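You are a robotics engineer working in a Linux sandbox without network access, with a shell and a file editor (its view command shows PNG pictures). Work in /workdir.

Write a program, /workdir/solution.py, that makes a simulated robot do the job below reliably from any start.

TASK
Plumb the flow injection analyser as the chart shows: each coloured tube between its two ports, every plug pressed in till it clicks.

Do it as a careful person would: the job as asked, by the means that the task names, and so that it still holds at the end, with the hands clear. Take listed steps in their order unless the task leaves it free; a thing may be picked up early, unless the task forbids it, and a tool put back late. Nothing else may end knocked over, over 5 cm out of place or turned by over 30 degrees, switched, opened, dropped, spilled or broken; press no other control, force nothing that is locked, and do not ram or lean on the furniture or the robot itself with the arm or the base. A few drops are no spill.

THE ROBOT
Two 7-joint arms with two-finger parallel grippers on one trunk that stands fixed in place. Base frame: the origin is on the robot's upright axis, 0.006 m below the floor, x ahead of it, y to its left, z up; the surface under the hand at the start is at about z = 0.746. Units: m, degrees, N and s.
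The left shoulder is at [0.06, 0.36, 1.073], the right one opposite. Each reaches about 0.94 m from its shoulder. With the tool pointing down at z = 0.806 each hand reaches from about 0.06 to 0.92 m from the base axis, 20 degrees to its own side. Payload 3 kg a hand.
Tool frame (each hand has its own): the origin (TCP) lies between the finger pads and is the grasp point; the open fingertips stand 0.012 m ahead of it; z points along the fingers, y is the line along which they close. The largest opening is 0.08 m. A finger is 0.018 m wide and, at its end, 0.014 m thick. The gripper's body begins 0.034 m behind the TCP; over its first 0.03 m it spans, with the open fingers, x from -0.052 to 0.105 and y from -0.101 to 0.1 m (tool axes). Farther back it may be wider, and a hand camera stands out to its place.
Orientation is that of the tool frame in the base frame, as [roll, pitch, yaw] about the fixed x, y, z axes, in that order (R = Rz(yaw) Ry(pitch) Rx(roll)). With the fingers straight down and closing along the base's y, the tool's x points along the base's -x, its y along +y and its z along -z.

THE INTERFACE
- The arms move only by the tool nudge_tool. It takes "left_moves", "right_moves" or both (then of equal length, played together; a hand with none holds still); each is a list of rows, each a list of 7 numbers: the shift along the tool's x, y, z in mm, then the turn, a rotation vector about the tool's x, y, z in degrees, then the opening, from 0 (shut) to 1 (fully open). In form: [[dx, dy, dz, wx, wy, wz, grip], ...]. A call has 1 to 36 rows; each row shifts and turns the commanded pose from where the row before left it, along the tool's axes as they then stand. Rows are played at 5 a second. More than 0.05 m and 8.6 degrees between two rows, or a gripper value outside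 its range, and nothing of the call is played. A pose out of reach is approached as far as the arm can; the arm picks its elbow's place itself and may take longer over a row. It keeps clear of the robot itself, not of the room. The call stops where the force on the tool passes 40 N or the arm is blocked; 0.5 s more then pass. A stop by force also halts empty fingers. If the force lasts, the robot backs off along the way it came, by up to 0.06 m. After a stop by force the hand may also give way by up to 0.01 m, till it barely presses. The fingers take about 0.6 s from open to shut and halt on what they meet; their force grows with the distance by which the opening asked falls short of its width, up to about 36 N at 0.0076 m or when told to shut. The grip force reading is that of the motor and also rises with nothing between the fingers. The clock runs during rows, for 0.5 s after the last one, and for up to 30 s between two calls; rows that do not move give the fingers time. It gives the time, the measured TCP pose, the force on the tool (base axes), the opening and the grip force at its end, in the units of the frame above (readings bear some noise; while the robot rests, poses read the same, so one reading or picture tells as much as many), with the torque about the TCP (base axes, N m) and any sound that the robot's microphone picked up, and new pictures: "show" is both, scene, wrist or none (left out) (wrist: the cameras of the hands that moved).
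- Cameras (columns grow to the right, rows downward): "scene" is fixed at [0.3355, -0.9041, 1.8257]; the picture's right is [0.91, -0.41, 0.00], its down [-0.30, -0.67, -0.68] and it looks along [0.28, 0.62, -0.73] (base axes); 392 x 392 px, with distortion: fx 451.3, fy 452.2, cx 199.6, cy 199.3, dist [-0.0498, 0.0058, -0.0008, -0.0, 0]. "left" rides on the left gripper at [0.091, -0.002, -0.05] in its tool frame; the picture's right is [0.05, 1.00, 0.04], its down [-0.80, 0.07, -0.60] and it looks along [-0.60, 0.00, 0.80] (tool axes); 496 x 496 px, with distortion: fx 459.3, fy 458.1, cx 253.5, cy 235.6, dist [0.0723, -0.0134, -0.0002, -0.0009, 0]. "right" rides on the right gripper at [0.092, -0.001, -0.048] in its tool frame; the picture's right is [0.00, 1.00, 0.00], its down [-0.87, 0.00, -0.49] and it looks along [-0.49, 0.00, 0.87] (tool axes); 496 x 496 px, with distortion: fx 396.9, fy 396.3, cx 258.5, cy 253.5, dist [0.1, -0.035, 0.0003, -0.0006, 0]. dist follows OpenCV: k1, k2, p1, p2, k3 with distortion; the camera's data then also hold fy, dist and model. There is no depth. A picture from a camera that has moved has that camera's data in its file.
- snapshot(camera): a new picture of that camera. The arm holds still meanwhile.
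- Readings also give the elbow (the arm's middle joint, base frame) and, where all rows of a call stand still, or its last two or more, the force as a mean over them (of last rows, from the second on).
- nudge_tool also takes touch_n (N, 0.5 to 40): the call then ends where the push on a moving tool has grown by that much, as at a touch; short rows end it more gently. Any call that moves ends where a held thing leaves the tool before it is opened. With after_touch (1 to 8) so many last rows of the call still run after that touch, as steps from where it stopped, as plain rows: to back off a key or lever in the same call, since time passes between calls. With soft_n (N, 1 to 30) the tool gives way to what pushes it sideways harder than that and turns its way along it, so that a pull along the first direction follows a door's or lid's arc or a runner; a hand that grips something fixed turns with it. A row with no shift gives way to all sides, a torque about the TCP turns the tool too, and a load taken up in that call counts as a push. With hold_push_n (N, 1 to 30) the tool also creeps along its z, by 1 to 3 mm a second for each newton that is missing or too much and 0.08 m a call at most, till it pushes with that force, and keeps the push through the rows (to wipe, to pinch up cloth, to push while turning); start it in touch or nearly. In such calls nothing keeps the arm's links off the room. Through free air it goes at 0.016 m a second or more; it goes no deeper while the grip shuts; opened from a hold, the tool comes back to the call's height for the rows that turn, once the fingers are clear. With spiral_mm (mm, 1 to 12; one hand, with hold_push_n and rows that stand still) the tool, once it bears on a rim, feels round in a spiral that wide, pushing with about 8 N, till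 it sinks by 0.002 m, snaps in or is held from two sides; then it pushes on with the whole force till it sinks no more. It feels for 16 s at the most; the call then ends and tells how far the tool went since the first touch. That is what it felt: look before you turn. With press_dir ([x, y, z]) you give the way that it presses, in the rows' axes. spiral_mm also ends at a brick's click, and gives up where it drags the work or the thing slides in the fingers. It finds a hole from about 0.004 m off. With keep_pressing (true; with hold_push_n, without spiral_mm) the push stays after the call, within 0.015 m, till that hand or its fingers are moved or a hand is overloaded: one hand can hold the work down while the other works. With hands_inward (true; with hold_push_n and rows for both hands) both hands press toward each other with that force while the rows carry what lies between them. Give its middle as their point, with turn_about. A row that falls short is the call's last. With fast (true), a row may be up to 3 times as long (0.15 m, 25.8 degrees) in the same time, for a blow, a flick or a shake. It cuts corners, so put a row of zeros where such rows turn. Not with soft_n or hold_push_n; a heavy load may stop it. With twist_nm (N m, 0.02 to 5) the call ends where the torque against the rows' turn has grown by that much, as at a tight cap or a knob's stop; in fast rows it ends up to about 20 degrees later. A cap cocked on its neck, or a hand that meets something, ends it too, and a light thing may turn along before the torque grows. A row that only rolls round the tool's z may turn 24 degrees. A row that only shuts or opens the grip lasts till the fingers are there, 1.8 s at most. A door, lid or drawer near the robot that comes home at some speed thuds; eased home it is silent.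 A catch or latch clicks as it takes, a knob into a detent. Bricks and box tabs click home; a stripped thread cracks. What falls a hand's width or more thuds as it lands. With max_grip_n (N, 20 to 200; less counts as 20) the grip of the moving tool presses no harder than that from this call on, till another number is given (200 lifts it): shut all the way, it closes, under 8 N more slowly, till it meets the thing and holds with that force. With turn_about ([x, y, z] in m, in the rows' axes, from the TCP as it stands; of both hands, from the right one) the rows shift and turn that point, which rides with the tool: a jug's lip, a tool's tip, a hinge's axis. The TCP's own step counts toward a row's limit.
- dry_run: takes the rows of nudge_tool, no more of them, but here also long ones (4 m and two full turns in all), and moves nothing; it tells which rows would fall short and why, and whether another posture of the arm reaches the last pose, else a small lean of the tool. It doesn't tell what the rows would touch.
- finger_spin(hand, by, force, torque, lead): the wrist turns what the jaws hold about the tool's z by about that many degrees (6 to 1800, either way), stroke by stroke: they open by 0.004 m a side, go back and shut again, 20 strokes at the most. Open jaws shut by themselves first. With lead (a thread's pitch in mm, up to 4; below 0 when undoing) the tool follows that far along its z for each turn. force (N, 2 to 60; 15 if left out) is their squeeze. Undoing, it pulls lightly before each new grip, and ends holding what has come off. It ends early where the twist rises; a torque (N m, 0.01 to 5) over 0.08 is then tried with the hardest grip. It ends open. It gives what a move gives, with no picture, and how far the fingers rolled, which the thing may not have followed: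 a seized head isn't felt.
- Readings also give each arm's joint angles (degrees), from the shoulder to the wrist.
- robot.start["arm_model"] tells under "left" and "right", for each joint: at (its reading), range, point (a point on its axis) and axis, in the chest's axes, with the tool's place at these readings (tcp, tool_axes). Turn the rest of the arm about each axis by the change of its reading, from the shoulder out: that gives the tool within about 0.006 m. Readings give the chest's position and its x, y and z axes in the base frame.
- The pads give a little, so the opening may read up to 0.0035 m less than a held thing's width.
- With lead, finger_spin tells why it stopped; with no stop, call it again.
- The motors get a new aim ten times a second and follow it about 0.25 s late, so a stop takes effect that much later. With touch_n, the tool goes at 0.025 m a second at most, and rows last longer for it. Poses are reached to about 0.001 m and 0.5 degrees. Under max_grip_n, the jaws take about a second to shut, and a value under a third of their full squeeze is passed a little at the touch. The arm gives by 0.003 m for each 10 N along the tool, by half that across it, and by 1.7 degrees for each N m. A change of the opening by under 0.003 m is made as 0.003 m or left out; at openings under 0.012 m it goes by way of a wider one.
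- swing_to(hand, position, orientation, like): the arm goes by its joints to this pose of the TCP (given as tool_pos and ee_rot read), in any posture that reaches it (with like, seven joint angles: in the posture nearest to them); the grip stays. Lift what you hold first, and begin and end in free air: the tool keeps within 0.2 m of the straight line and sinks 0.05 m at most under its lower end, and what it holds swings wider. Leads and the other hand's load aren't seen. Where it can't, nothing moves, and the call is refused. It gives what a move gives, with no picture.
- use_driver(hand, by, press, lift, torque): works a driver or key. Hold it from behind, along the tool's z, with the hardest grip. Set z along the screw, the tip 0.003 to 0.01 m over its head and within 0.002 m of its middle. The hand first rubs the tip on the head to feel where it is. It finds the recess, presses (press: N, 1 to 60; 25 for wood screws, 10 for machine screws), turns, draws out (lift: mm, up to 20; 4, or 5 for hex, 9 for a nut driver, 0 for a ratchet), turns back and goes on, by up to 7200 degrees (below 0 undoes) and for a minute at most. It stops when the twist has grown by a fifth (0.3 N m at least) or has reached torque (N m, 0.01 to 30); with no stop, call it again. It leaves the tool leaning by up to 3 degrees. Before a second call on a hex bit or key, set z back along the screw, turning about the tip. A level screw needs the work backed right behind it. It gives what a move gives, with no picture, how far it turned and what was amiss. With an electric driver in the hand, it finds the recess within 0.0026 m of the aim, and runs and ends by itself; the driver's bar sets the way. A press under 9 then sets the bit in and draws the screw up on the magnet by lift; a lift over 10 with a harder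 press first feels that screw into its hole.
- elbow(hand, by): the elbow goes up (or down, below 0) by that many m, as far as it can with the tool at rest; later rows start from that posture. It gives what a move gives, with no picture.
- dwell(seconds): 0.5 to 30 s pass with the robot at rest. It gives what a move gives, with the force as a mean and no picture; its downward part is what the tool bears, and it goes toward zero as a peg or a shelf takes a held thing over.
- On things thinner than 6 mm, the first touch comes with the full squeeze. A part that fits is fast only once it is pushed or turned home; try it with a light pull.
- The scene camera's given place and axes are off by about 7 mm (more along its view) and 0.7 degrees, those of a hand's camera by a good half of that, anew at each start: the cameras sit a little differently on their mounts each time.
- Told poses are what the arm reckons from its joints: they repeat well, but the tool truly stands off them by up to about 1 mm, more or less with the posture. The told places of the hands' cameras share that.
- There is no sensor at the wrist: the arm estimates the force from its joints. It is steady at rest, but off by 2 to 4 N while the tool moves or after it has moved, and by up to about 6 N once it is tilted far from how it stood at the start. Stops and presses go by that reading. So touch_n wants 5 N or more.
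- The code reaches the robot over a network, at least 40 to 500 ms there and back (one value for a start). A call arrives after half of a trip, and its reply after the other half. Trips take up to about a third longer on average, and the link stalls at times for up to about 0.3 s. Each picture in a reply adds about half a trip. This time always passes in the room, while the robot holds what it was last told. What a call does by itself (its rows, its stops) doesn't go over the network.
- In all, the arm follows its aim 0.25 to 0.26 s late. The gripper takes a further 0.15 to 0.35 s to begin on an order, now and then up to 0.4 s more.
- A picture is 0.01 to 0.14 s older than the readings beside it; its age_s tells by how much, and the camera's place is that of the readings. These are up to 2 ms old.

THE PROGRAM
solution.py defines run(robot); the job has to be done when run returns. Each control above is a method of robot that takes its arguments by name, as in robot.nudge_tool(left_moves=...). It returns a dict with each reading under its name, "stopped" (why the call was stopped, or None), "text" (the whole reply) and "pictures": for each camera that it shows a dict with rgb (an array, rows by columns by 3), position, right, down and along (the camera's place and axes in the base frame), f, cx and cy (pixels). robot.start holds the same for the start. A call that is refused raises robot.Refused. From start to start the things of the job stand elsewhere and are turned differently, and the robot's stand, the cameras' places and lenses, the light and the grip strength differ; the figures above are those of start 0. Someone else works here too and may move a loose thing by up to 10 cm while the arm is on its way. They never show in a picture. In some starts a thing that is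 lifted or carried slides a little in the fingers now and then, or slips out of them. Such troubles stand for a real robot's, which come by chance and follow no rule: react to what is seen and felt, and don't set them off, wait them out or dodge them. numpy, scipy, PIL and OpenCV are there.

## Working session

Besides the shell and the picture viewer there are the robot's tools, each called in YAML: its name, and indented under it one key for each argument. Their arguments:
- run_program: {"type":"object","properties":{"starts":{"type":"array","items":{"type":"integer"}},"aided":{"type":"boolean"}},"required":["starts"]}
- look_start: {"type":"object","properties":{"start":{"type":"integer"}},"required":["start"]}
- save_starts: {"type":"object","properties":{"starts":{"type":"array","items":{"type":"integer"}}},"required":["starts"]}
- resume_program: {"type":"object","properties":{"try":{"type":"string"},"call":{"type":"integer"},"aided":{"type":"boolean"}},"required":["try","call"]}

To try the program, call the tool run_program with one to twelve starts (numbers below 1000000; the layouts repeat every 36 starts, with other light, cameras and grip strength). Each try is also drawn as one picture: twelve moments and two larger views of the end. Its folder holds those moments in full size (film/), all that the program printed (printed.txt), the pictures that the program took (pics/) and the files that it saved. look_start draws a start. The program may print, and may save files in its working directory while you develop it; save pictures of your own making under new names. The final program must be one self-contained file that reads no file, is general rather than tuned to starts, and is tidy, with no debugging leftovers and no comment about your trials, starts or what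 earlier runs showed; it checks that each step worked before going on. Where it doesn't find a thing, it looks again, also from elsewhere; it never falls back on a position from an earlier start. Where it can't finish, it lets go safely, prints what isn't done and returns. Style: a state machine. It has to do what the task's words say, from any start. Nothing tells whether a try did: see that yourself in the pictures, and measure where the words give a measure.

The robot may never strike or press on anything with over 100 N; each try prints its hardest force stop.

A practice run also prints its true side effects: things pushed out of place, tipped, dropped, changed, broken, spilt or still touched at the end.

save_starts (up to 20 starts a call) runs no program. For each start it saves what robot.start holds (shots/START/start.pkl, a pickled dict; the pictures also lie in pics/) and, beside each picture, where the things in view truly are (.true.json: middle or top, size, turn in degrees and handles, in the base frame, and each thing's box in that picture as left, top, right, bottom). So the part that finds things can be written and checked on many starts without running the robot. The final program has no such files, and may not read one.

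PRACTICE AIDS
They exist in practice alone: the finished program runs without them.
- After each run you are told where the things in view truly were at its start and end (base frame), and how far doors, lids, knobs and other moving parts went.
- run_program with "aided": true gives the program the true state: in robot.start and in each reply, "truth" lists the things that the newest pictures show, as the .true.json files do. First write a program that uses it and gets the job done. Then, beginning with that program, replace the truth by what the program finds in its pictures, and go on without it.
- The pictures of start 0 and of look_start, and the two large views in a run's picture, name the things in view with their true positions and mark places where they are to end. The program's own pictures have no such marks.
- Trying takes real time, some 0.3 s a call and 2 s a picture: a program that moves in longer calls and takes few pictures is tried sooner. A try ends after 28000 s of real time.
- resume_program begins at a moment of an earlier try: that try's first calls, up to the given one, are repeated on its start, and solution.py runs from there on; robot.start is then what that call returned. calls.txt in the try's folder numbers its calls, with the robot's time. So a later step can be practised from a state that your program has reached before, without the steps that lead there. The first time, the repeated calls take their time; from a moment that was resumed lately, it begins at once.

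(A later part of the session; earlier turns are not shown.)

```bash
cd /workdir && cat src/g_rig.py src/h_plan.py
```

```text
# ---------------------------------------------------------------- the robot


class Setback(Exception):
    """A step did not go as planned; the state machine takes stock and goes on."""


FAST, STEADY, SLOW, CREEP = 0.04, 0.018, 0.008, 0.001  # metres a row
SHUT, AJAR, WIDE = 0.0, 0.021, 0.03  # openings round a plug
TURN_A_ROW, ROWS_A_CALL = 8.0, 36
DRIFT = np.radians(12)  # how far a joint may stray from the planned posture

# Where the hands are, and how their arms stand there.
Stance = namedtuple("Stance", "poses joints")


class Rig:
    """The robot's readings and moves. Every move is first checked against the room and the other arm."""

    def __init__(self, robot):
        self.robot = robot
        self.reply = start = robot.start
        chest = Pose(np.array(start["chest position"]), np.array(start["chest axes"]).T)
        self.fixes = {hand: np.zeros(6) for hand in HANDS}
        self.chains = {}
        for hand in HANDS:
            camera = self.pose(hand).inverse().then(View(start["pictures"][hand], hand, self.fixes[hand]).eye)
            self.chains[hand] = Chain(start["arm_model"][hand], chest, SIDE[hand], camera)
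        self.asked = {hand: min(self.width(hand), FULL_OPENING) for hand in HANDS}
        self.floor, self.room = TABLE_GUESS, {}
        self.clicks = self.pops = 0
        self.chance, self.whim = np.random.default_rng(0), 0.0

    # ------------------------------------------------------------ readings

    def call(self, control, **arguments):
        try:
            self.reply = getattr(self.robot, control)(**arguments)
        except self.robot.Refused as refusal:
            raise Setback(f"refused: {refusal}") from refusal
        sounds = [line for line in self.reply["text"].splitlines() if line.startswith("heard")]
        self.clicks += any("snap" in line or "click" in line for line in sounds)
        self.pops += any("pop" in line for line in sounds)
        return self.reply["stopped"]

    def pose(self, hand):
        axes = Rotation.from_euler("xyz", self.reply[f"{hand}_ee_rot"], degrees=True).as_matrix()
        return Pose(np.array(self.reply[f"{hand}_tool_pos"], float), axes)

    def joints(self, hand):
        return np.radians(self.reply[f"{hand}_joint angles"])

    def stance(self):
        return Stance(*({hand: reading(hand) for hand in HANDS} for reading in (self.pose, self.joints)))

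    def width(self, hand):
        return float(self.reply[f"{hand}_width"])

    def force(self, hand):
        return np.array(self.reply[f"{hand}_ft_force"], float)

    def look(self, hand):
        bodies = [arm_body(self.chains[each], self.joints(each), self.pose(each), self.width(each)) for each in HANDS]
        return View(self.robot.snapshot(camera=hand)["pictures"][hand], hand, self.fixes[hand], bodies)

    def aimed(self, hand, target, yaw, lean, distance):
        """The tool's pose from which its camera looks at the target, leaning this far from plumb."""
        camera = self.chains[hand].camera
        R = fingers_down(yaw, lean - angle_between(camera.R[:, 2], UP))
        return Pose(np.asarray(target) - R @ (camera.p + distance * camera.R[:, 2]), R)

    # ------------------------------------------------------------ foresight

    def body(self, hand, pose, joints):
        return arm_body(self.chains[hand], joints, pose, max(self.width(hand), self.asked[hand]))

    def gaps(self, bodies, moving):
        """The gaps between the arms, and from the moving ones to the table and each thing in the room."""
        gaps = [bodies["left"].gap(bodies["right"])] if len(bodies) == 2 else []
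        for hand in moving:
            gaps.append(bodies[hand].low[2] - self.floor + 0.004)
            gaps += [bodies[hand].gap(thing) for thing in self.room.values()]
        return np.array(gaps)

    def strain(self, poses, opening=AJAR, fingers=True):
        """How awkward it is to hold one hand or both at these poses; infinite if it can't be done."""
        cost, bodies = 0.0, {}
        for hand, pose in poses.items():
            chain = self.chains[hand]
            joints = chain.reach(pose)
            if joints is None or chain.ease(joints) < 5:
                return np.inf
            cost += (max(0.0, 24 - chain.ease(joints)) / 10) ** 3
            bodies[hand] = arm_body(chain, joints, pose, opening, fingers)
        gaps = self.gaps(bodies, poses)
        if gaps.min() < 0.003:
            return np.inf
        gaps[0] -= 0.008 * (len(poses) == 2)
        return cost + float(np.sum((np.maximum(0.011 - gaps, 0) / 0.008) ** 2))

    def cheapest(self, options, strain):
        """The (cost, option) with the least sum of its own cost and its strain; (inf, None) if none works.

        After a setback some whim is added to the costs, so that a step is not tried twice in the same way.
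        """
        best = (np.inf, None)
        options = [(cost + self.whim * self.chance.random(), option) for cost, option in options]
        for cost, option in sorted(options, key=lambda pair: pair[0]):
            if cost >= best[0] - 0.2:
                break
            best = min(best, (cost + strain(option), option), key=lambda pair: pair[0])
        return best

    def paths(self, poses, goals, pace):
        """Each moving hand's pose at every row on the straight way to its goal."""
        rows = 1.0
        for hand, goal in goals.items():
            way = self.chains[hand].way(poses[hand], goal, np.linspace(0, 1, 17))
            turning = 16 * max(norm(a.step_to(b)[3:]) for a, b in zip(way, way[1:]))
            rows = max(rows, norm(goal.p - poses[hand].p) / pace, turning / TURN_A_ROW)
        # Speeding up over four rows, one period of a hanging tube, leaves it without swing.
        speed = np.convolve(np.ones(int(np.ceil(rows))), np.ones(4 if pace > SLOW else 1))
        parts = np.cumsum([0, *speed]) / speed.sum()
        return {hand: self.chains[hand].way(poses[hand], goal, parts) for hand, goal in goals.items()}

    def foresee(self, stance, goals, pace, allowed=None):
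        """The stance after a straight move; None unless it keeps its margin, or as much of it as its ends do."""
        paths = self.paths(stance.poses, goals, pace)
        stances = [stance]
        for row in list(zip(*paths.values()))[1:]:
            poses, joints = map(dict, stances[-1])
            for hand, pose in zip(paths, row):
                chain = self.chains[hand]
                solved = chain.solve(pose, joints[hand])
                if solved is None or np.abs(solved - joints[hand]).max() > 0.5:
                    return None
                if chain.ease(solved) < min(0.0, chain.ease(stance.joints[hand]) - 3.0):
                    return None
                poses[hand], joints[hand] = pose, solved
            if allowed and not allowed(poses):
                return None
            stances.append(Stance(poses, joints))

        def gaps(at):
            return self.gaps({hand: self.body(hand, at.poses[hand], at.joints[hand]) for hand in HANDS}, goals)

        first, last = gaps(stance), gaps(stances[-1])
        least = np.minimum(np.clip(last, 0.0, pace / 2), first) - 0.0015
        return stances[-1] if all(last >= least) and all(all(gaps(at) >= least) for at in stances[1:-1]) else None

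    def settled(self, stance):
        """The same poses, with those elbows upright again that have strayed and have room to come back."""
        bodies = {hand: self.body(hand, stance.poses[hand], stance.joints[hand]) for hand in HANDS}
        joints = dict(stance.joints)
        for hand, pose in stance.poses.items():
            upright = self.chains[hand].reach(pose)
            if upright is not None and np.abs(upright - joints[hand]).max() > DRIFT:
                tidied = {**bodies, hand: self.body(hand, pose, upright)}
                if all(self.gaps(tidied, [hand]) > np.minimum(self.gaps(bodies, [hand]) - 0.002, 0.005)):
                    bodies, joints[hand] = tidied, upright
        return Stance(stance.poses, joints)

    def varied(self, via, ends, size):
        """A random stop near this one: shifted by about `size`, and turned part way to an end or upright."""
        stop, common = {}, self.chance.normal(size=3)
        for hand, pose in via.items():
            chain = self.chains[hand]
            shift = size * (0.6 * common + self.chance.random() * (self.chance.normal(size=3) + SIDE[hand] * EY))
            others = [*(end[hand] for end in ends), Pose(pose.p, fingers_down(chain.yaw(pose)))]
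            pose, = chain.way(pose, others[self.chance.integers(3)], min(1.0, 12 * size * self.chance.random()))
            stop[hand] = pose.shifted(shift).at_height(via[hand].p[2] + 0.6 * abs(shift[2]))
        return stop

    def find_way(self, vias, goals, allowed):
        """Stops near these vias through which the hands get to their goals."""
        for least in (0.0, 0.02, 0.04, 0.06, 0.09, 0.12):
            stance, stops = self.stance(), []
            for via in vias:
                for size in least + np.linspace(0, 0.1, 20):
                    stop = self.varied(via, (stance.poses, goals), size)
                    there = self.foresee(stance, stop, FAST, allowed)
                    there = there and self.settled(there)
                    if there and via is not vias[-1]:
                        stance, stops = there, [*stops, stop]
                        break
                    if there and self.foresee(there, goals, FAST, allowed):
                        return [*stops, stop, goals]
        raise Setback("no clear way")

    # ------------------------------------------------------------ moves

    def play(self, steps, **options):
        """Sends each hand's steps as rows; gives why they were stopped, if they were."""
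        moves = {f"{hand}_moves": [[*map(float, step), self.asked[hand] / FULL_OPENING] for step in rows]
                 for hand, rows in steps.items()}
        for first in range(0, max(map(len, moves.values())), ROWS_A_CALL):
            part = {name: rows[first:first + ROWS_A_CALL] for name, rows in moves.items()}
            stopped = self.call("nudge_tool", **part, **options)
            if stopped:
                return stopped
        return None

    def jaws(self, hand, opening):
        self.asked[hand] = opening
        self.play({hand: [np.zeros(6)]})

    def shift(self, hand, by, pace, **options):
        """A short, straight and unchecked move, for work in contact."""
        count = max(1, round(norm(by) / pace))
        pose = self.pose(hand)
        return self.play({hand: [pose.step_to(pose.shifted(by / count))] * count}, **options)

    def follow(self, goals, pace, **options):
        paths = self.paths(self.stance().poses, goals, pace)
        stopped = self.play({hand: [a.step_to(b) for a, b in zip(path, path[1:])] for hand, path in paths.items()},
                            **options)
        if stopped:
            raise Setback(stopped)
        if any(norm(self.pose(hand).p - goal.p) > 0.015 for hand, goal in goals.items()):
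            raise Setback("an arm fell short")

    def settle(self):
        """Brings strayed elbows back, in swings so short that the tools stay in place."""
        for hand, upright in self.settled(self.stance()).joints.items():
            pose, joints = self.pose(hand), self.joints(hand)
            angles = Rotation.from_matrix(pose.R).as_euler("xyz", degrees=True).tolist()
            swings = int(np.ceil(np.abs(upright - joints).max() / (2 * DRIFT)))
            with contextlib.suppress(Setback):
                for like in np.degrees(np.linspace(joints, upright, swings + 1)[1:]):
                    self.call("swing_to", hand=hand, position=pose.p.tolist(), orientation=angles, like=like.tolist())

    def go(self, *choices, pace=STEADY, **options):
        """Moves straight to the first of these goals, each for one hand or both, to which the way is clear."""
        for goals in choices:
            if self.foresee(self.stance(), goals, pace):
                return self.follow(goals, pace, **options)
        raise Setback("no straight way")

    def move(self, hand, pose, pace=SLOW, **options):
        self.go({hand: pose}, pace=pace, **options)

    def travel(self, goals, height=0.0, vias=None, allowed=None):
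        """Takes the hands to their goals by any clear way: near these vias, or else at least this high."""
        if vias is None:
            vias = [{hand: poses[hand].at_height(max(poses[hand].p[2], height)) for hand in goals}
                    for poses in (self.stance().poses, goals)]
        for stop in self.find_way(vias, goals, allowed):
            if any(np.abs(self.pose(hand).step_to(pose)).max() > 3 for hand, pose in stop.items()):
                self.follow(stop, FAST)
            self.settle()


# ---------------------------------------------------------------- the room

BACK_OF_TABLE, BOTTLE_HEIGHT = 0.85, 0.21


def analyser_parts(panel):
    parts = {
        "housing": [(-0.085, -0.18, -0.046), (0.085, 0.18, -0.004)],
        "bar": [(0.085, -0.18, -0.046), (0.145, 0.18, 0.009)],
        "modules": [(0.095, -0.17, 0.0), (0.14, 0.165, 0.036)],
        "pump": [(0.096, 0.12, 0.0), (0.137, 0.161, 0.044)],
    }
    return {name: Body.block(panel.pose, *panel.scale * np.array(box)) for name, box in parts.items()}


def find_standing(view, table, known):
    """A wall in front of the unknown things, such as bottles, that this view shows at the back of the table."""
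    grid = level_grid((BACK_OF_TABLE, 1.12), (-0.8, 0.8), table, 0.004)
    broad = np.log(cv2.medianBlur(view.sample(grid).astype(np.uint8), 13) + np.float32(12))
    edges = ndimage.morphological_gradient(broad, (4, 4, 1)).max(-1) > 0.22
    unseen = ~view.shows(grid)
    for body in (*view.bodies, *known):
        unseen |= body.hides(view.eye.p, grid.reshape(-1, 3)).reshape(unseen.shape)
    edges &= ~ndimage.maximum_filter(unseen, 9)
    patches = ndimage.label(edges)[0]
    edges &= np.bincount(patches.ravel())[patches] > 45
    strips = zip(np.array_split(grid, 80, axis=1), np.array_split(edges, 80, axis=1))
    boxes = [(strip[there].min(0) - [0.012, 0.012, 0], strip[there].max(0) + [0.08, 0.012, BOTTLE_HEIGHT])
             for strip, there in strips if there.any()]
    return Body(Pose(np.zeros(3), np.eye(3)), boxes, edges=boxes)


# ---------------------------------------------------------------- grips and plans

# A grip is the tool's pose in the plug's frame. Its slant tips the tool toward its camera.
Hold = namedtuple("Hold", "kind grip hang")
Seat = namedtuple("Seat", "port yaw slant")
Plan = namedtuple("Plan", "cost fitter helper seats")

SPREAD_APART = 12.0  # the helper's slant over the fitter's, which keeps the two hands apart
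RUN_UP = 0.13  # how far behind an offered plug the fitter begins
TUBE_LENGTH = 0.215  # how far a plug hangs under the hand that holds the other
TETHER = 0.15  # how far apart a tube's plugs may be carried


def rear_grip(slant):
    """From behind, in line with the plug."""
    back = 0.0045 + 0.006 * abs(np.sin(np.radians(slant)))
    return Pose(-back * UP, turn(EY, -slant)).backed(0.0055)


def cross_grip(along, slant, depth=0.006):
    """Across the plug, this far toward its tip, with the camera on the tip's side."""
    return Pose(along * UP, turn(EY, -90 - slant)).backed(depth)


def front_grip(slant, scale):
    return cross_grip(BODY_HALF * scale + 0.002 + 0.003 * np.sin(np.radians(slant)), slant, 0.005)


def slant_of(grip):
    """The slant of a grip across the plug."""
    return float(np.degrees(np.arctan2(-grip.R[2, 2], grip.R[2, 0])))


def outlet(hold):
    """The side, in the tool's axes, on which the tube leaves the fingers."""
    return EX if hold.grip.R[2, 0] < -0.5 else -EX


def levelled(plug):
    return Pose(plug.p, frame(plug.R[:, 2] * [1, 1, 0], UP))


class Planner:
    """Chooses the hands' poses for the steps in which they work together."""

    def __init__(self, rig, panel, plugged):
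        self.rig, self.panel, self.plugged = rig, panel, plugged
        ahead = np.clip(panel.pose.p[0] - 0.18, 0.45, 0.53)
        self.clearing = np.array([ahead, 0.0, panel.table + 0.38])  # free air in front of the analyser

    def seated(self, port, yaw):
        """The pose of a plug that is home in this port."""
        return Pose(self.panel.port(port) + UP * BODY_HALF * self.panel.scale, fingers_down(yaw))

    def seat(self, fitter, port, facing, coming=None):
        """The best way to stand over a port, with the tube leaving the hand toward `facing`.

        A turn from the yaw `coming` twists the tube, so it costs too.
        """
        options = []
        for off in range(-90, 91, 15):
            yaw = self.rig.chains[fitter].yaw(self.seated(port, facing + off))
            cost = (off / 45) ** 2 + (0.0 if coming is None else abs(yaw - coming) / 150)
            options += [(cost + abs(slant) / 6, Seat(port, yaw, slant)) for slant in (0, 8, -8, 14, -14, 20, -20)]
        return self.rig.cheapest(options, lambda seat: self.rig.strain(
            {fitter: self.seated(port, seat.yaw).then(rear_grip(seat.slant))}))

    def blindness(self, fitter, pressing, watching):
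        """The cost of a helper's camera that misses the port, or is in line with the fitter's or a seated plug."""
        chains = self.rig.chains
        own, other = pressing.then(chains[fitter].camera), watching.then(chains[OTHER[fitter]].camera)
        port = pressing.p - 0.02 * UP
        in_line = np.cos(np.radians(bearing(own.p - port) - bearing(other.p - port))) ** 6
        seen = other.into([port, port + 0.04 * UP])
        hidden = cdist(np.linspace(port, other.p, 50), self.plugged + 0.03 * UP).min(initial=1.0) < 0.015
        return 1.5 * in_line + hidden + 10 * max(0.0, np.abs(seen[:, :2] / seen[:, 2:]).max() - 0.42)

    def meeting(self, fitter, helper_grip, slant, port=None, pressing=None):
        """The best (plug, helper) poses for a handover: in the clearing, or beside the tube's first port.

        With `pressing`, the helper also waits and watches there while the fitter stands at that pose.
        """
        helper, side = OTHER[fitter], SIDE[fitter]
        options = []
        for off, tilt, roll in itertools.product((0, -20, 20, -40), (58, 48, 68), (20, 0, 35)):
            yaw = side * (90 + off)
            place = self.clearing if port is None else self.panel.port(port) - 0.1 * heading(yaw) + 0.125 * UP
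            plug = Pose(place, fingers_down(yaw, -tilt - slant))
            waiting = plug.turned(UP, -side * roll).then(helper_grip)
            cost = abs(off) / 40 + abs(tilt - 58) / 20 + abs(roll - 20) / 40
            options.append((cost + (self.blindness(fitter, pressing, waiting) if pressing else 0.0), (plug, waiting)))

        def strain(option):
            plug, waiting = option
            taking = plug.then(rear_grip(slant))
            cost = self.rig.strain({fitter: taking, helper: waiting}, fingers=False)
            if cost < np.inf:
                cost += 0.3 * self.rig.strain({fitter: taking.backed(RUN_UP)})
            if pressing and cost < np.inf:
                cost += max(self.rig.strain({fitter: pressing.shifted(UP * lift), helper: waiting})
                            for lift in (0.01, 0.07, 0.13))
            return cost

        return self.rig.cheapest(options, strain)

    def lookout(self, fitter, pressing):
        """The best pose from which the free helper watches the fitter press."""
        rig, helper = self.rig, OTHER[fitter]
        options = []
        for off, lean, distance in itertools.product(range(-60, 21, 20), (76, 66, 56), (0.21, 0.25, 0.3, 0.36)):
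            pose = rig.aimed(helper, pressing.p + 0.04 * UP, SIDE[fitter] * (90 + off), lean, distance)
            cost = abs(off + 20) / 80 + (76 - lean) / 15 + 15 * (distance - 0.21)
            options.append((cost + self.blindness(fitter, pressing, pose), pose))
        return rig.cheapest(options, lambda pose: max(
            rig.strain({fitter: pressing.shifted([0, -0.012 * SIDE[fitter], lift]), helper: pose})
            for lift in (0.02, 0.11)))

    def link(self, fitter, ports):
        """The best plan for this hand to fit a tube between these ports."""
        best, side = Plan(np.inf, fitter, OTHER[fitter], None), SIDE[fitter]
        for one, two in (ports, ports[::-1]):
            places = np.array([self.panel.port(one), self.panel.port(two)])
            if norm(places[:, :2] - self.rig.chains[fitter].points[0, :2]).max() > 0.86:
                continue
            cost_one, first = self.seat(fitter, one, -75 * side)
            cost_two, second = self.seat(fitter, two, bearing(places[0] - places[1]), 90 * side)
            if cost_one + cost_two < best.cost:
                grip = front_grip(max(second.slant, 0) + SPREAD_APART, self.panel.scale)
                pressing = self.seated(one, first.yaw).then(rear_grip(first.slant))
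                cost = cost_one + cost_two + self.meeting(fitter, grip, second.slant, one, pressing)[0]
                best = min(best, best._replace(cost=cost, seats=(first, second)), key=lambda plan: plan.cost)
        return best
```

```bash
cd /workdir && cat t_pr4.py && echo ------- && cat t_pr5.py && echo ------- && cat t_veil.py && echo ------ && cat src/z_debug.py && ls runs | tail -30
```

```text
import re,sys,glob
for d in sorted(glob.glob('runs/'+sys.argv[1]),key=lambda s:int(s.split('start')[1])):
    L=open(d+'/log.txt').read().split('\n== ')
    for b in L:
        h=b.split('\n')[0]
        if ' press ' not in h: continue
        if len(sys.argv)>2 and 'snap' in b: continue
        col=h.split()[0][:3]; n=int(h.split('call ')[1].split()[0])
        seq=[]
        for c in b.split('\n#')[1:-1]:
            F=eval(re.findall(r' F(\[[^\]]*\])',c)[0]); tp=[float(x) for x in re.findall(r'to port \[([^\]]*)\]',c)[0].split()]
            g=re.findall(r' w ([\d.]+) g ([\d.]+)',c)[0]
            seq.append((tp,F[2],'*' if 'snap' in c else ''))
        if seq: print(d[5:8],d[14:],col,n,g,' '.join(f"{a[2]:.1f}/{f:.0f}{s}" for a,f,s in seq),seq[-1][0][:2])
-------
import re,sys,glob,os,numpy as np
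for d in sorted(glob.glob('runs/0[12-9]*_start*'),key=lambda s:(s[:8],int(s.split('start')[1].split('_')[0]))):
    if not os.path.exists(d+'/log.txt') or d[5:8]<'016': continue
    L=open(d+'/log.txt').read().split('\n== ');G=[];M=[];X=0;E=[]
    for b in L:
        h=b.split('\n')[0]
        if ' press ' not in h: continue
        try:
            seq=[(eval(re.findall(r' F(\[[^\]]*\])',c)[0])[2],float(re.findall(r' g ([\d.]+)',c)[0]),float(re.findall(r'to port \[([^\]]*)\]',c)[0].split()[2])) for c in b.split('\n#')[1:-1]]
        except Exception: continue
        if not seq: continue
        if 'snap' in b: M.append(max(s[0] for s in seq));G.append(seq[0][1]);E.append(seq[-1][2])
        else: X+=1
    if G: print(d[5:],f'grip {np.median(G):.0f} push med {np.median(M):.0f} max {max(M):.0f} n {len(G)} fails {X} deepest {max(E):.1f}')
-------
# t_veil.py out variant : refit all line_up fits
exec(open('off.py').read())
from multiprocessing import Pool
class Veiled(Witness):
    def weights(self,middle,axis):
        places=self.outline(middle[None],axis[None])[0]
        return super().weights(middle,axis)*(self.view.sample(places,self.veil)[0]<0.4)
def veil(w,pal,others,size=5):
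    w.__class__=Veiled;like=w.image[...,0]
    w.veil=ndimage.maximum_filter(np.max([0*like,*(pal.likeness(w.rgb,o,0)-like for o in others)],0),size).astype(np.float32)
def one(run):
    out=[]
    F=U(run+'/fits.pkl');S=sorted(int(f[-8:-4]) for f in glob.glob(run+'/s[0-9]*.pkl'))
    for i,x in enumerate(F):
        if x['kind']!='locate' or x['state']!='line_up': continue
        n=x['views'][0][0];st=U(f"{run}/s{max(s for s in S if s<n):04d}.pkl")[0];name=run[5:].replace('_start','s')+f':{i}'
        nxt=[U(f"{run}/s{s:04d}.pkl")[1] for s in [s for s in S if s>n][:2]]
        ws=witnesses(run,x,st)
        tr=[t for w in ws for t in (w.view.truth or []) if t['name'].startswith(x['colour']+' l')]
        t=min(tr,key=lambda t:norm(t['centre']-x['fit'].plug.p),default=None)
        if sys.argv[2]=='veil':
            for w in ws: veil(w,st['palettes'][w.view.hand],[c for c in TINTS if len(st['progress'].get(c,()))==2])
        r=locate(ws,x['guess'],IN_FINGERS,x['slack'])
        out.append(dict(name=name,hand=ws[0].view.hand,p=r.plug.p,z=r.plug.R[:,2],score=r.score,scores=r.scores,t=t,nxt=nxt,rp=x['fit'].plug.p,rz=x['fit'].plug.R[:,2],n=[w.weights(r.plug.p,r.plug.R[:,2]).sum() for w in ws],colour=x['colour'],second=len(st['seated'])))
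    return out
runs=[r for r in sorted(glob.glob('runs/0[23]*_start*')) if os.path.exists(r+'/fits.pkl') and r[5:8] in('023','026','027','028','030')]
pickle.dump(sum(Pool(2).map(one,runs,1),[]),open(sys.argv[1],'wb'))
------


# ======== DEBUG ========
import pickle, time, io, os, traceback, builtins, base64, zlib
np.set_printoptions(precision=4, suppress=True, linewidth=220)
T0 = time.time()
D = dict(calls=0, pics=0, truth=None, job=None, fits=[], steps=0)
def log(*a):
    with open('log.txt', 'a') as f: builtins.print(*a, file=f)
def print(*a):
    D['n'] = D.get('n', 0) + 1; log('!!', *a)
    if 'plumbed' in str(a[0]): builtins.print(*a, f"({D['n'] - 1} setbacks)")
class _P(pickle.Pickler):
    def persistent_id(self, o):
        if isinstance(o, type) and o in (Pose, Panel, Palette, Body, Hold, Seat, Plan, Chain, Fit, View, Witness, Rig, Planner, Stance): return o.__name__
        if o is D.get('robot'): return '_robot'
class _U(pickle.Unpickler):
    def persistent_load(self, n): return D['robot'] if n == '_robot' else globals()[n]
def dump(o, f):
    with open(f, 'wb') as h: _P(h, 4).dump(o)
_call = Rig.call
def call(self, control, **kw):
    r = _call(self, control, **kw); D['calls'] += 1; l = self.reply
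    extra = [x[:260] for x in l['text'].split('\n') if not x.startswith(('left_', 'right_', 'chest', 'time')) and 'joints allow' not in x]
    hs = [h for h in HANDS if h + '_moves' in kw or kw.get('hand') == h]
    log(f"#{D['calls']} t={l['time']} [{time.time()-T0:.0f}s] {control} {max([len(kw.get(h+'_moves',[])) for h in HANDS])}", {k: v for k, v in kw.items() if 'moves' not in k} or '', extra or '')
    if D.get('state') in ('press', 'line_up') and D['job'].plan.fitter in D['job'].holds: log('     to port', (1000 * D['job'].tip_to_port()).round(2))
    for h in hs:
        p = self.pose(h); q = self.chains[h].reach(p)
        log(f"     {h[0]} {p.p} yaw {self.chains[h].yaw(p):.0f} tilt {angle_between(p.R[:,2],-UP):.1f} F{l[h+'_ft_force']} w {l[h+'_width']} g {l[h+'_grasp_force']} q{np.round(l[h+'_joint angles']).astype(int).tolist()} dq {None if q is None else int(np.abs(np.degrees(q)-l[h+'_joint angles']).max())}")
    return r
Rig.call = call
def look(self, hand):
    r = self.robot.snapshot(camera=hand); D['calls'] += 1; D['pics'] += 1
    v = View(r["pictures"][hand], hand, self.fixes[hand], [arm_body(self.chains[e], self.joints(e), self.pose(e), self.width(e)) for e in HANDS]); v.n = D['calls']
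    v.state = {k: x for k, x in self.reply.items() if k not in ('pictures', 'arm_model', 'truth', 'text')}; v.truth = r.get('truth')
    b = v.bodies; v.bodies = [Body(x.pose, x.boxes) for x in b]; dump(v, f"v{v.n:04d}.pkl"); v.bodies = b
    log(f"#{D['calls']} look {hand}")
    return v
Rig.look = look
def note(kind, ws, guess, r, **more):
    if r is None: return log('     ', kind, 'none', [w.view.n for w in ws])
    guess = guess or r.plug
    c = D['job'].colour; tr = [t for w in ws for t in (w.view.truth or []) if t['name'].startswith(f'{c} l')]
    t = min(tr, key=lambda t: norm(t['centre'] - r.plug.p), default=None)
    log(f"     fit{len(D['fits'])} {kind} v{[w.view.n for w in ws]} {r.score:.2f} {r.scores.round(2)} d={(1000*guess.into(r.plug.p)).round(1)} lean={np.degrees(r.plug.R[:,2]@guess.R[:,:2]).round(1)} at {r.plug.p} tilt {angle_between(r.plug.R[:,2],-UP):.1f}",
        '' if t is None else f"TRUE err {(1000*(r.plug.backed(-.0015).p-t['centre'])).round(1)} tilt {t.get('tilt')}")
    D['fits'].append(dict(views=[(w.view.n, w.view.eye) for w in ws], guess=guess, fit=r, colour=c, state=D['state'], kind=kind, **more))
_fit, _locate, _hanging, _lying = fit_plug, locate, find_hanging, find_lying
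def fit_plug(ws, guess, spread, seeds=1):
    r = _fit(ws, guess, spread, seeds)
    if spread is SWUNG: note('swung', ws, guess, r, spread=spread, seeds=seeds)
    return r
def locate(ws, guess, spreads, slack):
    r = _locate(ws, guess, spreads, slack); note('locate', ws, guess, r, spread=spreads, slack=slack); return r
def find_hanging(ws, top, hang):
    r = _hanging(ws, top, hang); note('hang', ws, None, r, top=top, hang=hang); return r
def find_lying(w, *a):
    r = _lying(w, *a)
    if D['state'] == 'pick':
        for x in r: note('lying', [w], None, x)
    return r
_anchor, _track = anchor, track
def anchor(v, *a):
    e = v.eye.p; r = _anchor(v, *a); log('     anchor', r, (1000 * (v.eye.p - e)).round(2)); return r
def track(v, p, *a):
    r = _track(v, p, *a)
    if r is not p: log('     TRACK moved', (1000 * (r.pose.p - p.pose.p)).round(1), round(r.yaw - p.yaw, 2))
    return r
_play = Rig.play
def play(self, steps, **k):
    a = {h: (self.pose(h), self.joints(h)) for h in HANDS}; r = _play(self, steps, **k)
    with open('moves.pkl', 'ab') as f: _P(f, 4).dump((D['calls'], a, steps, {h: (self.pose(h), self.joints(h)) for h in HANDS}, r))
    return r
Rig.play = play
_follow = Rig.follow
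def follow(self, goals, pace, **k):
    _follow(self, goals, pace, **k)
    if pace <= SLOW: log('     off', *[((1000 * (self.pose(h).p - p.p)).round(1), (1000 * (self.pose(h).backed(-.03).p - p.backed(-.03).p)).round(1)) for h, p in goals.items()])
Rig.follow = follow
_step = Job.step
def step(self, state):
    D['job'] = self; n = D['state'] = state.__name__
    if n not in ('choose',):
        log(f"== {self.colour} {n} after call {D['calls']} t={self.rig.reply['time']} holds { {h:(x.kind,(1000*x.grip.p).round(1).tolist(),round(slant_of(x.grip))) for h,x in self.holds.items()} } plan {self.plan and (round(self.plan.cost,1),self.plan.fitter,[(s.port,round(s.yaw),s.slant) for s in self.plan.seats])}")
        rep = self.rig.reply; self.rig.reply = {k: x for k, x in rep.items() if k not in ('pictures', 'arm_model', 'truth')}
        dump((self.__dict__, n), f"s{D['calls']:04d}.pkl"); self.rig.reply = rep
        dump(D['fits'], 'fits.pkl')
    if n == 'press': log('     mouth', self.over_port(0.0).p)
    if STOP(self, n): return None
    return _step(self, state)
Job.step = step
def run(robot):
    D['robot'] = robot
    try:
        if RESUME:
            job = Job.__new__(Job); d, n = _U(io.BytesIO(zlib.decompress(base64.b64decode(RESUME[1])))).load()
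            job.__dict__.update(d); job.rig.reply = robot.start; D['calls'] = RESUME[0]; D['job'] = job; D['state'] = 'x'
            state = EXPERIMENT(job) if EXPERIMENT else getattr(job, n)
            while state is not None: state = job.step(state)
        else:
            Job(robot).run()
    except Exception:
        builtins.print(traceback.format_exc()[-900:]); log(traceback.format_exc())
    dump(D['fits'], 'fits.pkl')
    log('END', time.time() - T0)
STOP = lambda job, n: False
RESUME = EXPERIMENT = None
027_start33
027_start60
027_start63
027_start64
027_start65
028_start40
028_start49
028_start60
028_start64
028_start66
028_start67
029_start108
029_start145
029_start182
029_start219
029_start267
029_start305
029_start342
029_start379
029_start416
029_start453
029_start490
029_start527
030_start130
030_start490
030_start58
030_start94
031_start490
032_start490
033_start490
```

```bash
cd /workdir && cat src/a_base.py && cat src/f_body.py && sed -n 95,156p src/b_panel.py
```

```text
"""Plumbs the flow injection analyser as its chart shows.

The plugs lie flat and the ports face up, so the two hands work together. The
helper takes a plug by its front and offers it; the fitter takes it from behind,
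in line with its fingers, and presses it home. A state machine (class Job) picks
each step from what the hands hold and from what is seated, so that a slip or a
miss only leads back to an earlier state.

Lengths are in metres and angles in degrees.
"""
import contextlib
import functools
import itertools
from collections import Counter, namedtuple

import cv2
import numpy as np
from scipy import ndimage
from scipy.optimize import least_squares, linear_sum_assignment
from scipy.spatial import cKDTree
from scipy.spatial.distance import cdist
from scipy.spatial.transform import Rotation

# ---------------------------------------------------------------- geometry

EX, EY, UP = np.eye(3)
HANDS = ("left", "right")
SIDE = {"left": 1.0, "right": -1.0}
OTHER = {"left": "right", "right": "left"}


def unit(v):
    v = np.asarray(v, float)
    return v / np.maximum(np.linalg.norm(v, axis=-1, keepdims=True), 1e-12)


def norm(v):
    return np.linalg.norm(v, axis=-1)


def turn(axis, degrees):
    return Rotation.from_rotvec(unit(axis) * np.radians(degrees)).as_matrix()


def heading(degrees):
    return np.array([np.cos(np.radians(degrees)), np.sin(np.radians(degrees)), 0.0])


def bearing(v):
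    return float(np.degrees(np.arctan2(v[1], v[0])))


def wrap(degrees):
    return (degrees + 180.0) % 360.0 - 180.0


def angle_between(a, b):
    return float(np.degrees(np.arccos(np.clip(unit(a) @ unit(b), -1.0, 1.0))))


def frame(z, x):
    """Axes with this z, and with x as near to the given one as can be."""
    z = unit(z)
    x = unit(x - z * (x @ z))
    return np.column_stack([x, np.cross(z, x), z])


def fingers_down(yaw, tilt=0.0):
    """Tool axes whose camera faces along `yaw`; `tilt` swings the fingers that way."""
    return turn(UP, yaw) @ np.diag([-1.0, 1.0, -1.0]) @ turn(EY, -tilt)


class Pose(namedtuple("Pose", "p R")):
    """A place p with axes R (as columns)."""

    def out(self, points):
        return np.asarray(points) @ self.R.T + self.p

    def into(self, points):
        return (np.asarray(points) - self.p) @ self.R

    def shifted(self, by):
        return Pose(self.p + by, self.R)

    def backed(self, by):
        return Pose(self.p - self.R[:, 2] * by, self.R)

    def at_height(self, z):
        return Pose(np.array([self.p[0], self.p[1], z]), self.R)

    def turned(self, axis, degrees):
        """Turned about one of its own axes."""
        return Pose(self.p, self.R @ turn(axis, degrees))

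    def then(self, local):
        return Pose(self.out(local.p), self.R @ local.R)

    def inverse(self):
        return Pose(-self.p @ self.R, self.R.T)

    def step_to(self, other):
        """The shift in mm and the turn that lead to the other pose, in this one's axes."""
        spin = Rotation.from_matrix(self.R.T @ other.R).as_rotvec(degrees=True)
        return np.concatenate([1000 * self.into(other.p), spin])


# ---------------------------------------------------------------- cameras


class View:
    """A picture with its camera model; `fix` corrects the camera's mount; `bodies` are the arms then."""

    def __init__(self, picture, hand, fix, bodies=()):
        self.rgb = np.ascontiguousarray(picture["rgb"])
        self.hand, self.bodies = hand, bodies
        self.focal = np.array([picture["f"], picture.get("fy", picture["f"])], float)
        self.middle = np.array([picture["cx"], picture["cy"]], float)
        self.dist = np.array(picture.get("dist", np.zeros(5)), float)
        axes = np.column_stack([picture["right"], picture["down"], picture["along"]])
        self.told = Pose(np.array(picture["position"], float), Rotation.from_matrix(axes).as_matrix())
        self.correct(fix)

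    def correct(self, fix):
        self.eye = Pose(self.told.out(fix[:3]), self.told.R @ Rotation.from_rotvec(fix[3:]).as_matrix())

    def project(self, points):
        local = self.eye.into(points)
        depth = np.maximum(local[..., 2], 1e-4)
        x, y = local[..., 0] / depth, local[..., 1] / depth
        k1, k2, p1, p2 = self.dist[:4]
        r2 = np.minimum(x * x + y * y, 1.5)
        gain = 1.0 + k1 * r2 + k2 * r2 * r2
        xc, yc = np.clip(x, -1.0, 1.0), np.clip(y, -1.0, 1.0)
        u = x * gain + 2 * p1 * xc * yc + p2 * (r2 + 2 * xc * xc)
        v = y * gain + p1 * (r2 + 2 * yc * yc) + 2 * p2 * xc * yc
        return np.stack([u, v], -1) * self.focal + self.middle

    def shows(self, points, margin=2.0):
        uv = self.project(points)
        size = np.array(self.rgb.shape[1::-1])
        return np.all((uv > margin) & (uv < size - 1 - margin), -1)

    def rays(self, pixels):
        flat = ((np.asarray(pixels, float) - self.middle) / self.focal).reshape(-1, 1, 2)
        flat = cv2.undistortPoints(flat, np.eye(3), self.dist).reshape(-1, 2)
        return unit(np.column_stack([flat, np.ones(len(flat))]) @ self.eye.R.T)

    def onto(self, pixels, z):
        """Where these pixels' rays meet the level plane at height z."""
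        rays = self.rays(pixels)
        return self.eye.p + rays * ((z - self.eye.p[2]) / np.minimum(rays[:, 2:], -1e-3))

    def sample(self, points, image=None):
        """The image's values at a 2-D array of points in space."""
        uv = np.clip(self.project(points), -10, 2000).astype(np.float32)
        image = self.rgb.astype(np.float32) if image is None else image
        return cv2.remap(image, uv[..., 0], uv[..., 1], cv2.INTER_LINEAR, borderMode=cv2.BORDER_REPLICATE)


def level_grid(x_range, y_range, z, step):
    x, y = np.meshgrid(np.arange(*x_range, step), np.arange(*y_range, step), indexing="ij")
    return np.stack([x, y, np.full_like(x, z)], -1)


def peaks(score, floor, size):
    return np.argwhere((score == ndimage.maximum_filter(score, size)) & (score > floor))


# ---------------------------------------------------------------- solids

FAR_APART = 0.03


def box_edges(low, high, step=0.009):
    """Points along the twelve edges of a box."""
    points = []
    for axis in range(3):
        count = int((high[axis] - low[axis]) / step) + 2
        lines = [np.linspace(low[i], high[i], count if i == axis else 2) for i in range(3)]
        points += itertools.product(*lines)
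    return np.array(points)


class Body:
    """A solid made of boxes (low and high corners in its own frame) and of balls (place, radius)."""

    def __init__(self, pose, boxes=(), balls=(), edges=()):
        self.pose = pose
        self.boxes = np.array(boxes, float).reshape(-1, 2, 3)
        self.balls = np.array(balls, float).reshape(-1, 4)
        edges = pose.out(np.reshape(edges, (-1, 3)))
        self.hull = np.vstack([np.column_stack([edges, np.zeros(len(edges))]), self.balls])
        places, radii = self.hull[:, :3], self.hull[:, 3:]
        self.low, self.high = (places - radii).min(0, initial=9.0), (places + radii).max(0, initial=-9.0)

    @classmethod
    def block(cls, pose, low, high):
        return cls(pose, [(low, high)], edges=box_edges(low, high, 0.015))

    def clearance(self, balls):
        """How far the nearest of these balls stays from this body, up to FAR_APART."""
        reach = balls[:, 3:] + FAR_APART
        balls = balls[np.all((balls[:, :3] + reach > self.low) & (balls[:, :3] - reach < self.high), axis=1)]
        gaps = cdist(balls[:, :3], self.balls[:, :3]) - self.balls[:, 3]
        local = self.pose.into(balls[:, :3])[:, None]
        beyond = np.maximum(self.boxes[:, 0] - local, local - self.boxes[:, 1])
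        gaps = np.hstack([gaps, norm(np.maximum(beyond, 0)) + np.minimum(beyond.max(-1), 0)])
        return float((gaps - balls[:, 3:]).min(initial=FAR_APART))

    def gap(self, other):
        if max(*(self.low - other.high), *(other.low - self.high)) > FAR_APART:
            return FAR_APART
        return min(self.clearance(other.hull), other.clearance(self.hull))

    def hides(self, eye, points, which=slice(None)):
        """Whether one of the boxes lies between the eye and each point."""
        eye = self.pose.into(eye)
        rays = (self.pose.into(points) - eye)[:, None, None]
        hits = (self.boxes[which] - eye) / np.where(np.abs(rays) < 1e-9, 1e-9, rays)
        enters, leaves = hits.min(2).max(-1), hits.max(2).min(-1)
        return np.any((enters < leaves) & (enters > 0.1) & (enters < 1.0), axis=1)


PADS = slice(0, 2)
FULL_OPENING, FINGERTIP = 0.08, 0.012


@functools.lru_cache(None)
def hand_shape(opening_mm, camera_mm, fingers):
    """The hand's boxes in the tool frame, and points along their edges."""
    pad = opening_mm / 2 + 0.6
    boxes = np.array([
        [(-9, pad, -9), (9, pad + 14, 12)], [(-9, -pad - 14, -9), (9, -pad, 12)],
        [(-10, pad + 4, -19), (10, pad + 21, -9)], [(-10, -pad - 21, -19), (10, -pad - 4, -9)],
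        [(-10, pad + 4, -34), (10, pad + 26, -19)], [(-10, -pad - 26, -34), (10, -pad - 4, -19)],
        [(-24, -105, -100), (24, 105, -34)],  # palm
        [(-55, -19, -90), (-24, 19, -47)],  # cable box
        np.add(camera_mm, [(-21, -21, -44), (22, 21, 3)]),  # camera
        [(20, -9, -103), (80, 9, -64)],  # its bracket
        [(-32, -100, -162), (32, 100, -113)],  # grip on the wrist
    ])[0 if fingers else 6:] / 1000
    return boxes, np.vstack([box_edges(*box) for box in boxes])


def arm_body(chain, joints, tool, opening, fingers=True):
    """The hand at this pose, with its wrist and arm as strings of balls."""
    _, at, axes = chain.forward(joints)
    aside = -chain.side * axes[5]
    strings = [
        (tool.backed(0.125).p, tool.backed(0.24).p, 0.05, 5),
        (at[6], at[5], 0.064, 3),
        (at[5], at[5] + 0.075 * aside, 0.064, 3),
        (at[5] + 0.085 * aside, at[5] + 0.5 * (at[3] - at[5]) + 0.03 * aside, 0.055, 5),
        (at[5] + 0.5 * (at[3] - at[5]), at[3], 0.085, 4),
        (at[3], at[0], 0.12, 4),
    ]
    balls = [(*place, radius) for a, b, radius, count in strings for place in np.linspace(a, b, count)]
    boxes, edges = hand_shape(round(1000 * opening), tuple(1000 * chain.camera.p), fingers)
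    return Body(tool, boxes, balls, edges)


def track(view, panel, ports):
    """The panel as it now stands, judged by these free ports; the same one unless it has clearly moved."""
    grid = panel.pose.out(level_grid((-0.17, 0.17), (-0.26, 0.26), 0.0, 0.001))
    rings = [sight_port(view, ring, panel.scale) for ring in find_rings(view, grid, panel.scale)]
    rings = np.reshape([ring for ring in rings if ring is not None], (-1, 3))
    places = np.reshape([panel.port(port) for port in ports], (-1, 3))

    def matches(shift):
        return np.nonzero(cdist(rings, places + shift) < 0.009)

    shifts = [np.zeros(3), *(rings[:, None] - places).reshape(-1, 3)]
    seen, known = matches(max(shifts, key=lambda shift: len(matches(shift)[0]) - min(norm(shift) / 0.02, 1.5)))
    now, was = rings[seen], places[known]
    if norm(now - was).max(initial=0.0) < 0.0015:
        return panel
    a, b = was - was.mean(0), now - now.mean(0)
    turned = np.degrees(np.cross(a, b)[:, 2].sum() / (np.sum(a * a) + 0.02 ** 2))
    middle = now.mean(0) + turn(UP, turned) @ (panel.pose.p - was.mean(0))
    return Panel([*middle, panel.yaw + turned, *panel.pitch])


def anchor(view, panel, ports):
    """Shifts a view so that the first of these ports that it shows lies where it belongs; False if none shows."""
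    for port in ports:
        sighted = sight_port(view, panel.port(port), panel.scale, RING_RADIUS)
        if sighted is not None:
            view.eye = view.eye.shifted(panel.port(port) - sighted)
            return True
    return False


def calibrate(views, panel):
    """Solves for the panel and both cameras' mounts together from all sighted ports.

    Gives the panel, the mounts' corrections and the mean miss in pixels.
    """
    sightings = []
    for view in views:
        seen = {port: sight_port(view, panel.port(port), panel.scale, 0.018, 0.75) for port in PORTS}
        seen = {port: view.project(place) for port, place in seen.items() if place is not None}
        if seen:
            sightings.append((view, list(seen), np.array(list(seen.values()))))
    spread = np.tile([0.003, 0.003, 0.008, 0.006, 0.006, 0.006], 2)

    def unpack(x):
        return Panel(x[:6]), dict(zip(HANDS, (x[6:18] * spread).reshape(2, 6)))

    def misses(x):
        guess, fixes = unpack(x)
        out = []
        for (view, ports, pixels), slack in zip(sightings, x[18:].reshape(-1, 3)):
            view.correct(fixes[view.hand])
            places = np.array([guess.port(port) for port in ports]) + slack * 0.0003
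            out.append((view.project(places) - pixels).ravel())
        return np.concatenate(out)

    start = np.concatenate([panel.values, np.zeros(12 + 3 * len(sightings))])
    x = least_squares(lambda x: np.concatenate([misses(x) / 0.15, x[6:]]), start,
                      loss="soft_l1", f_scale=2.5, x_scale="jac", max_nfev=40).x
    return (*unpack(x), float(np.abs(misses(x)).mean()))
```

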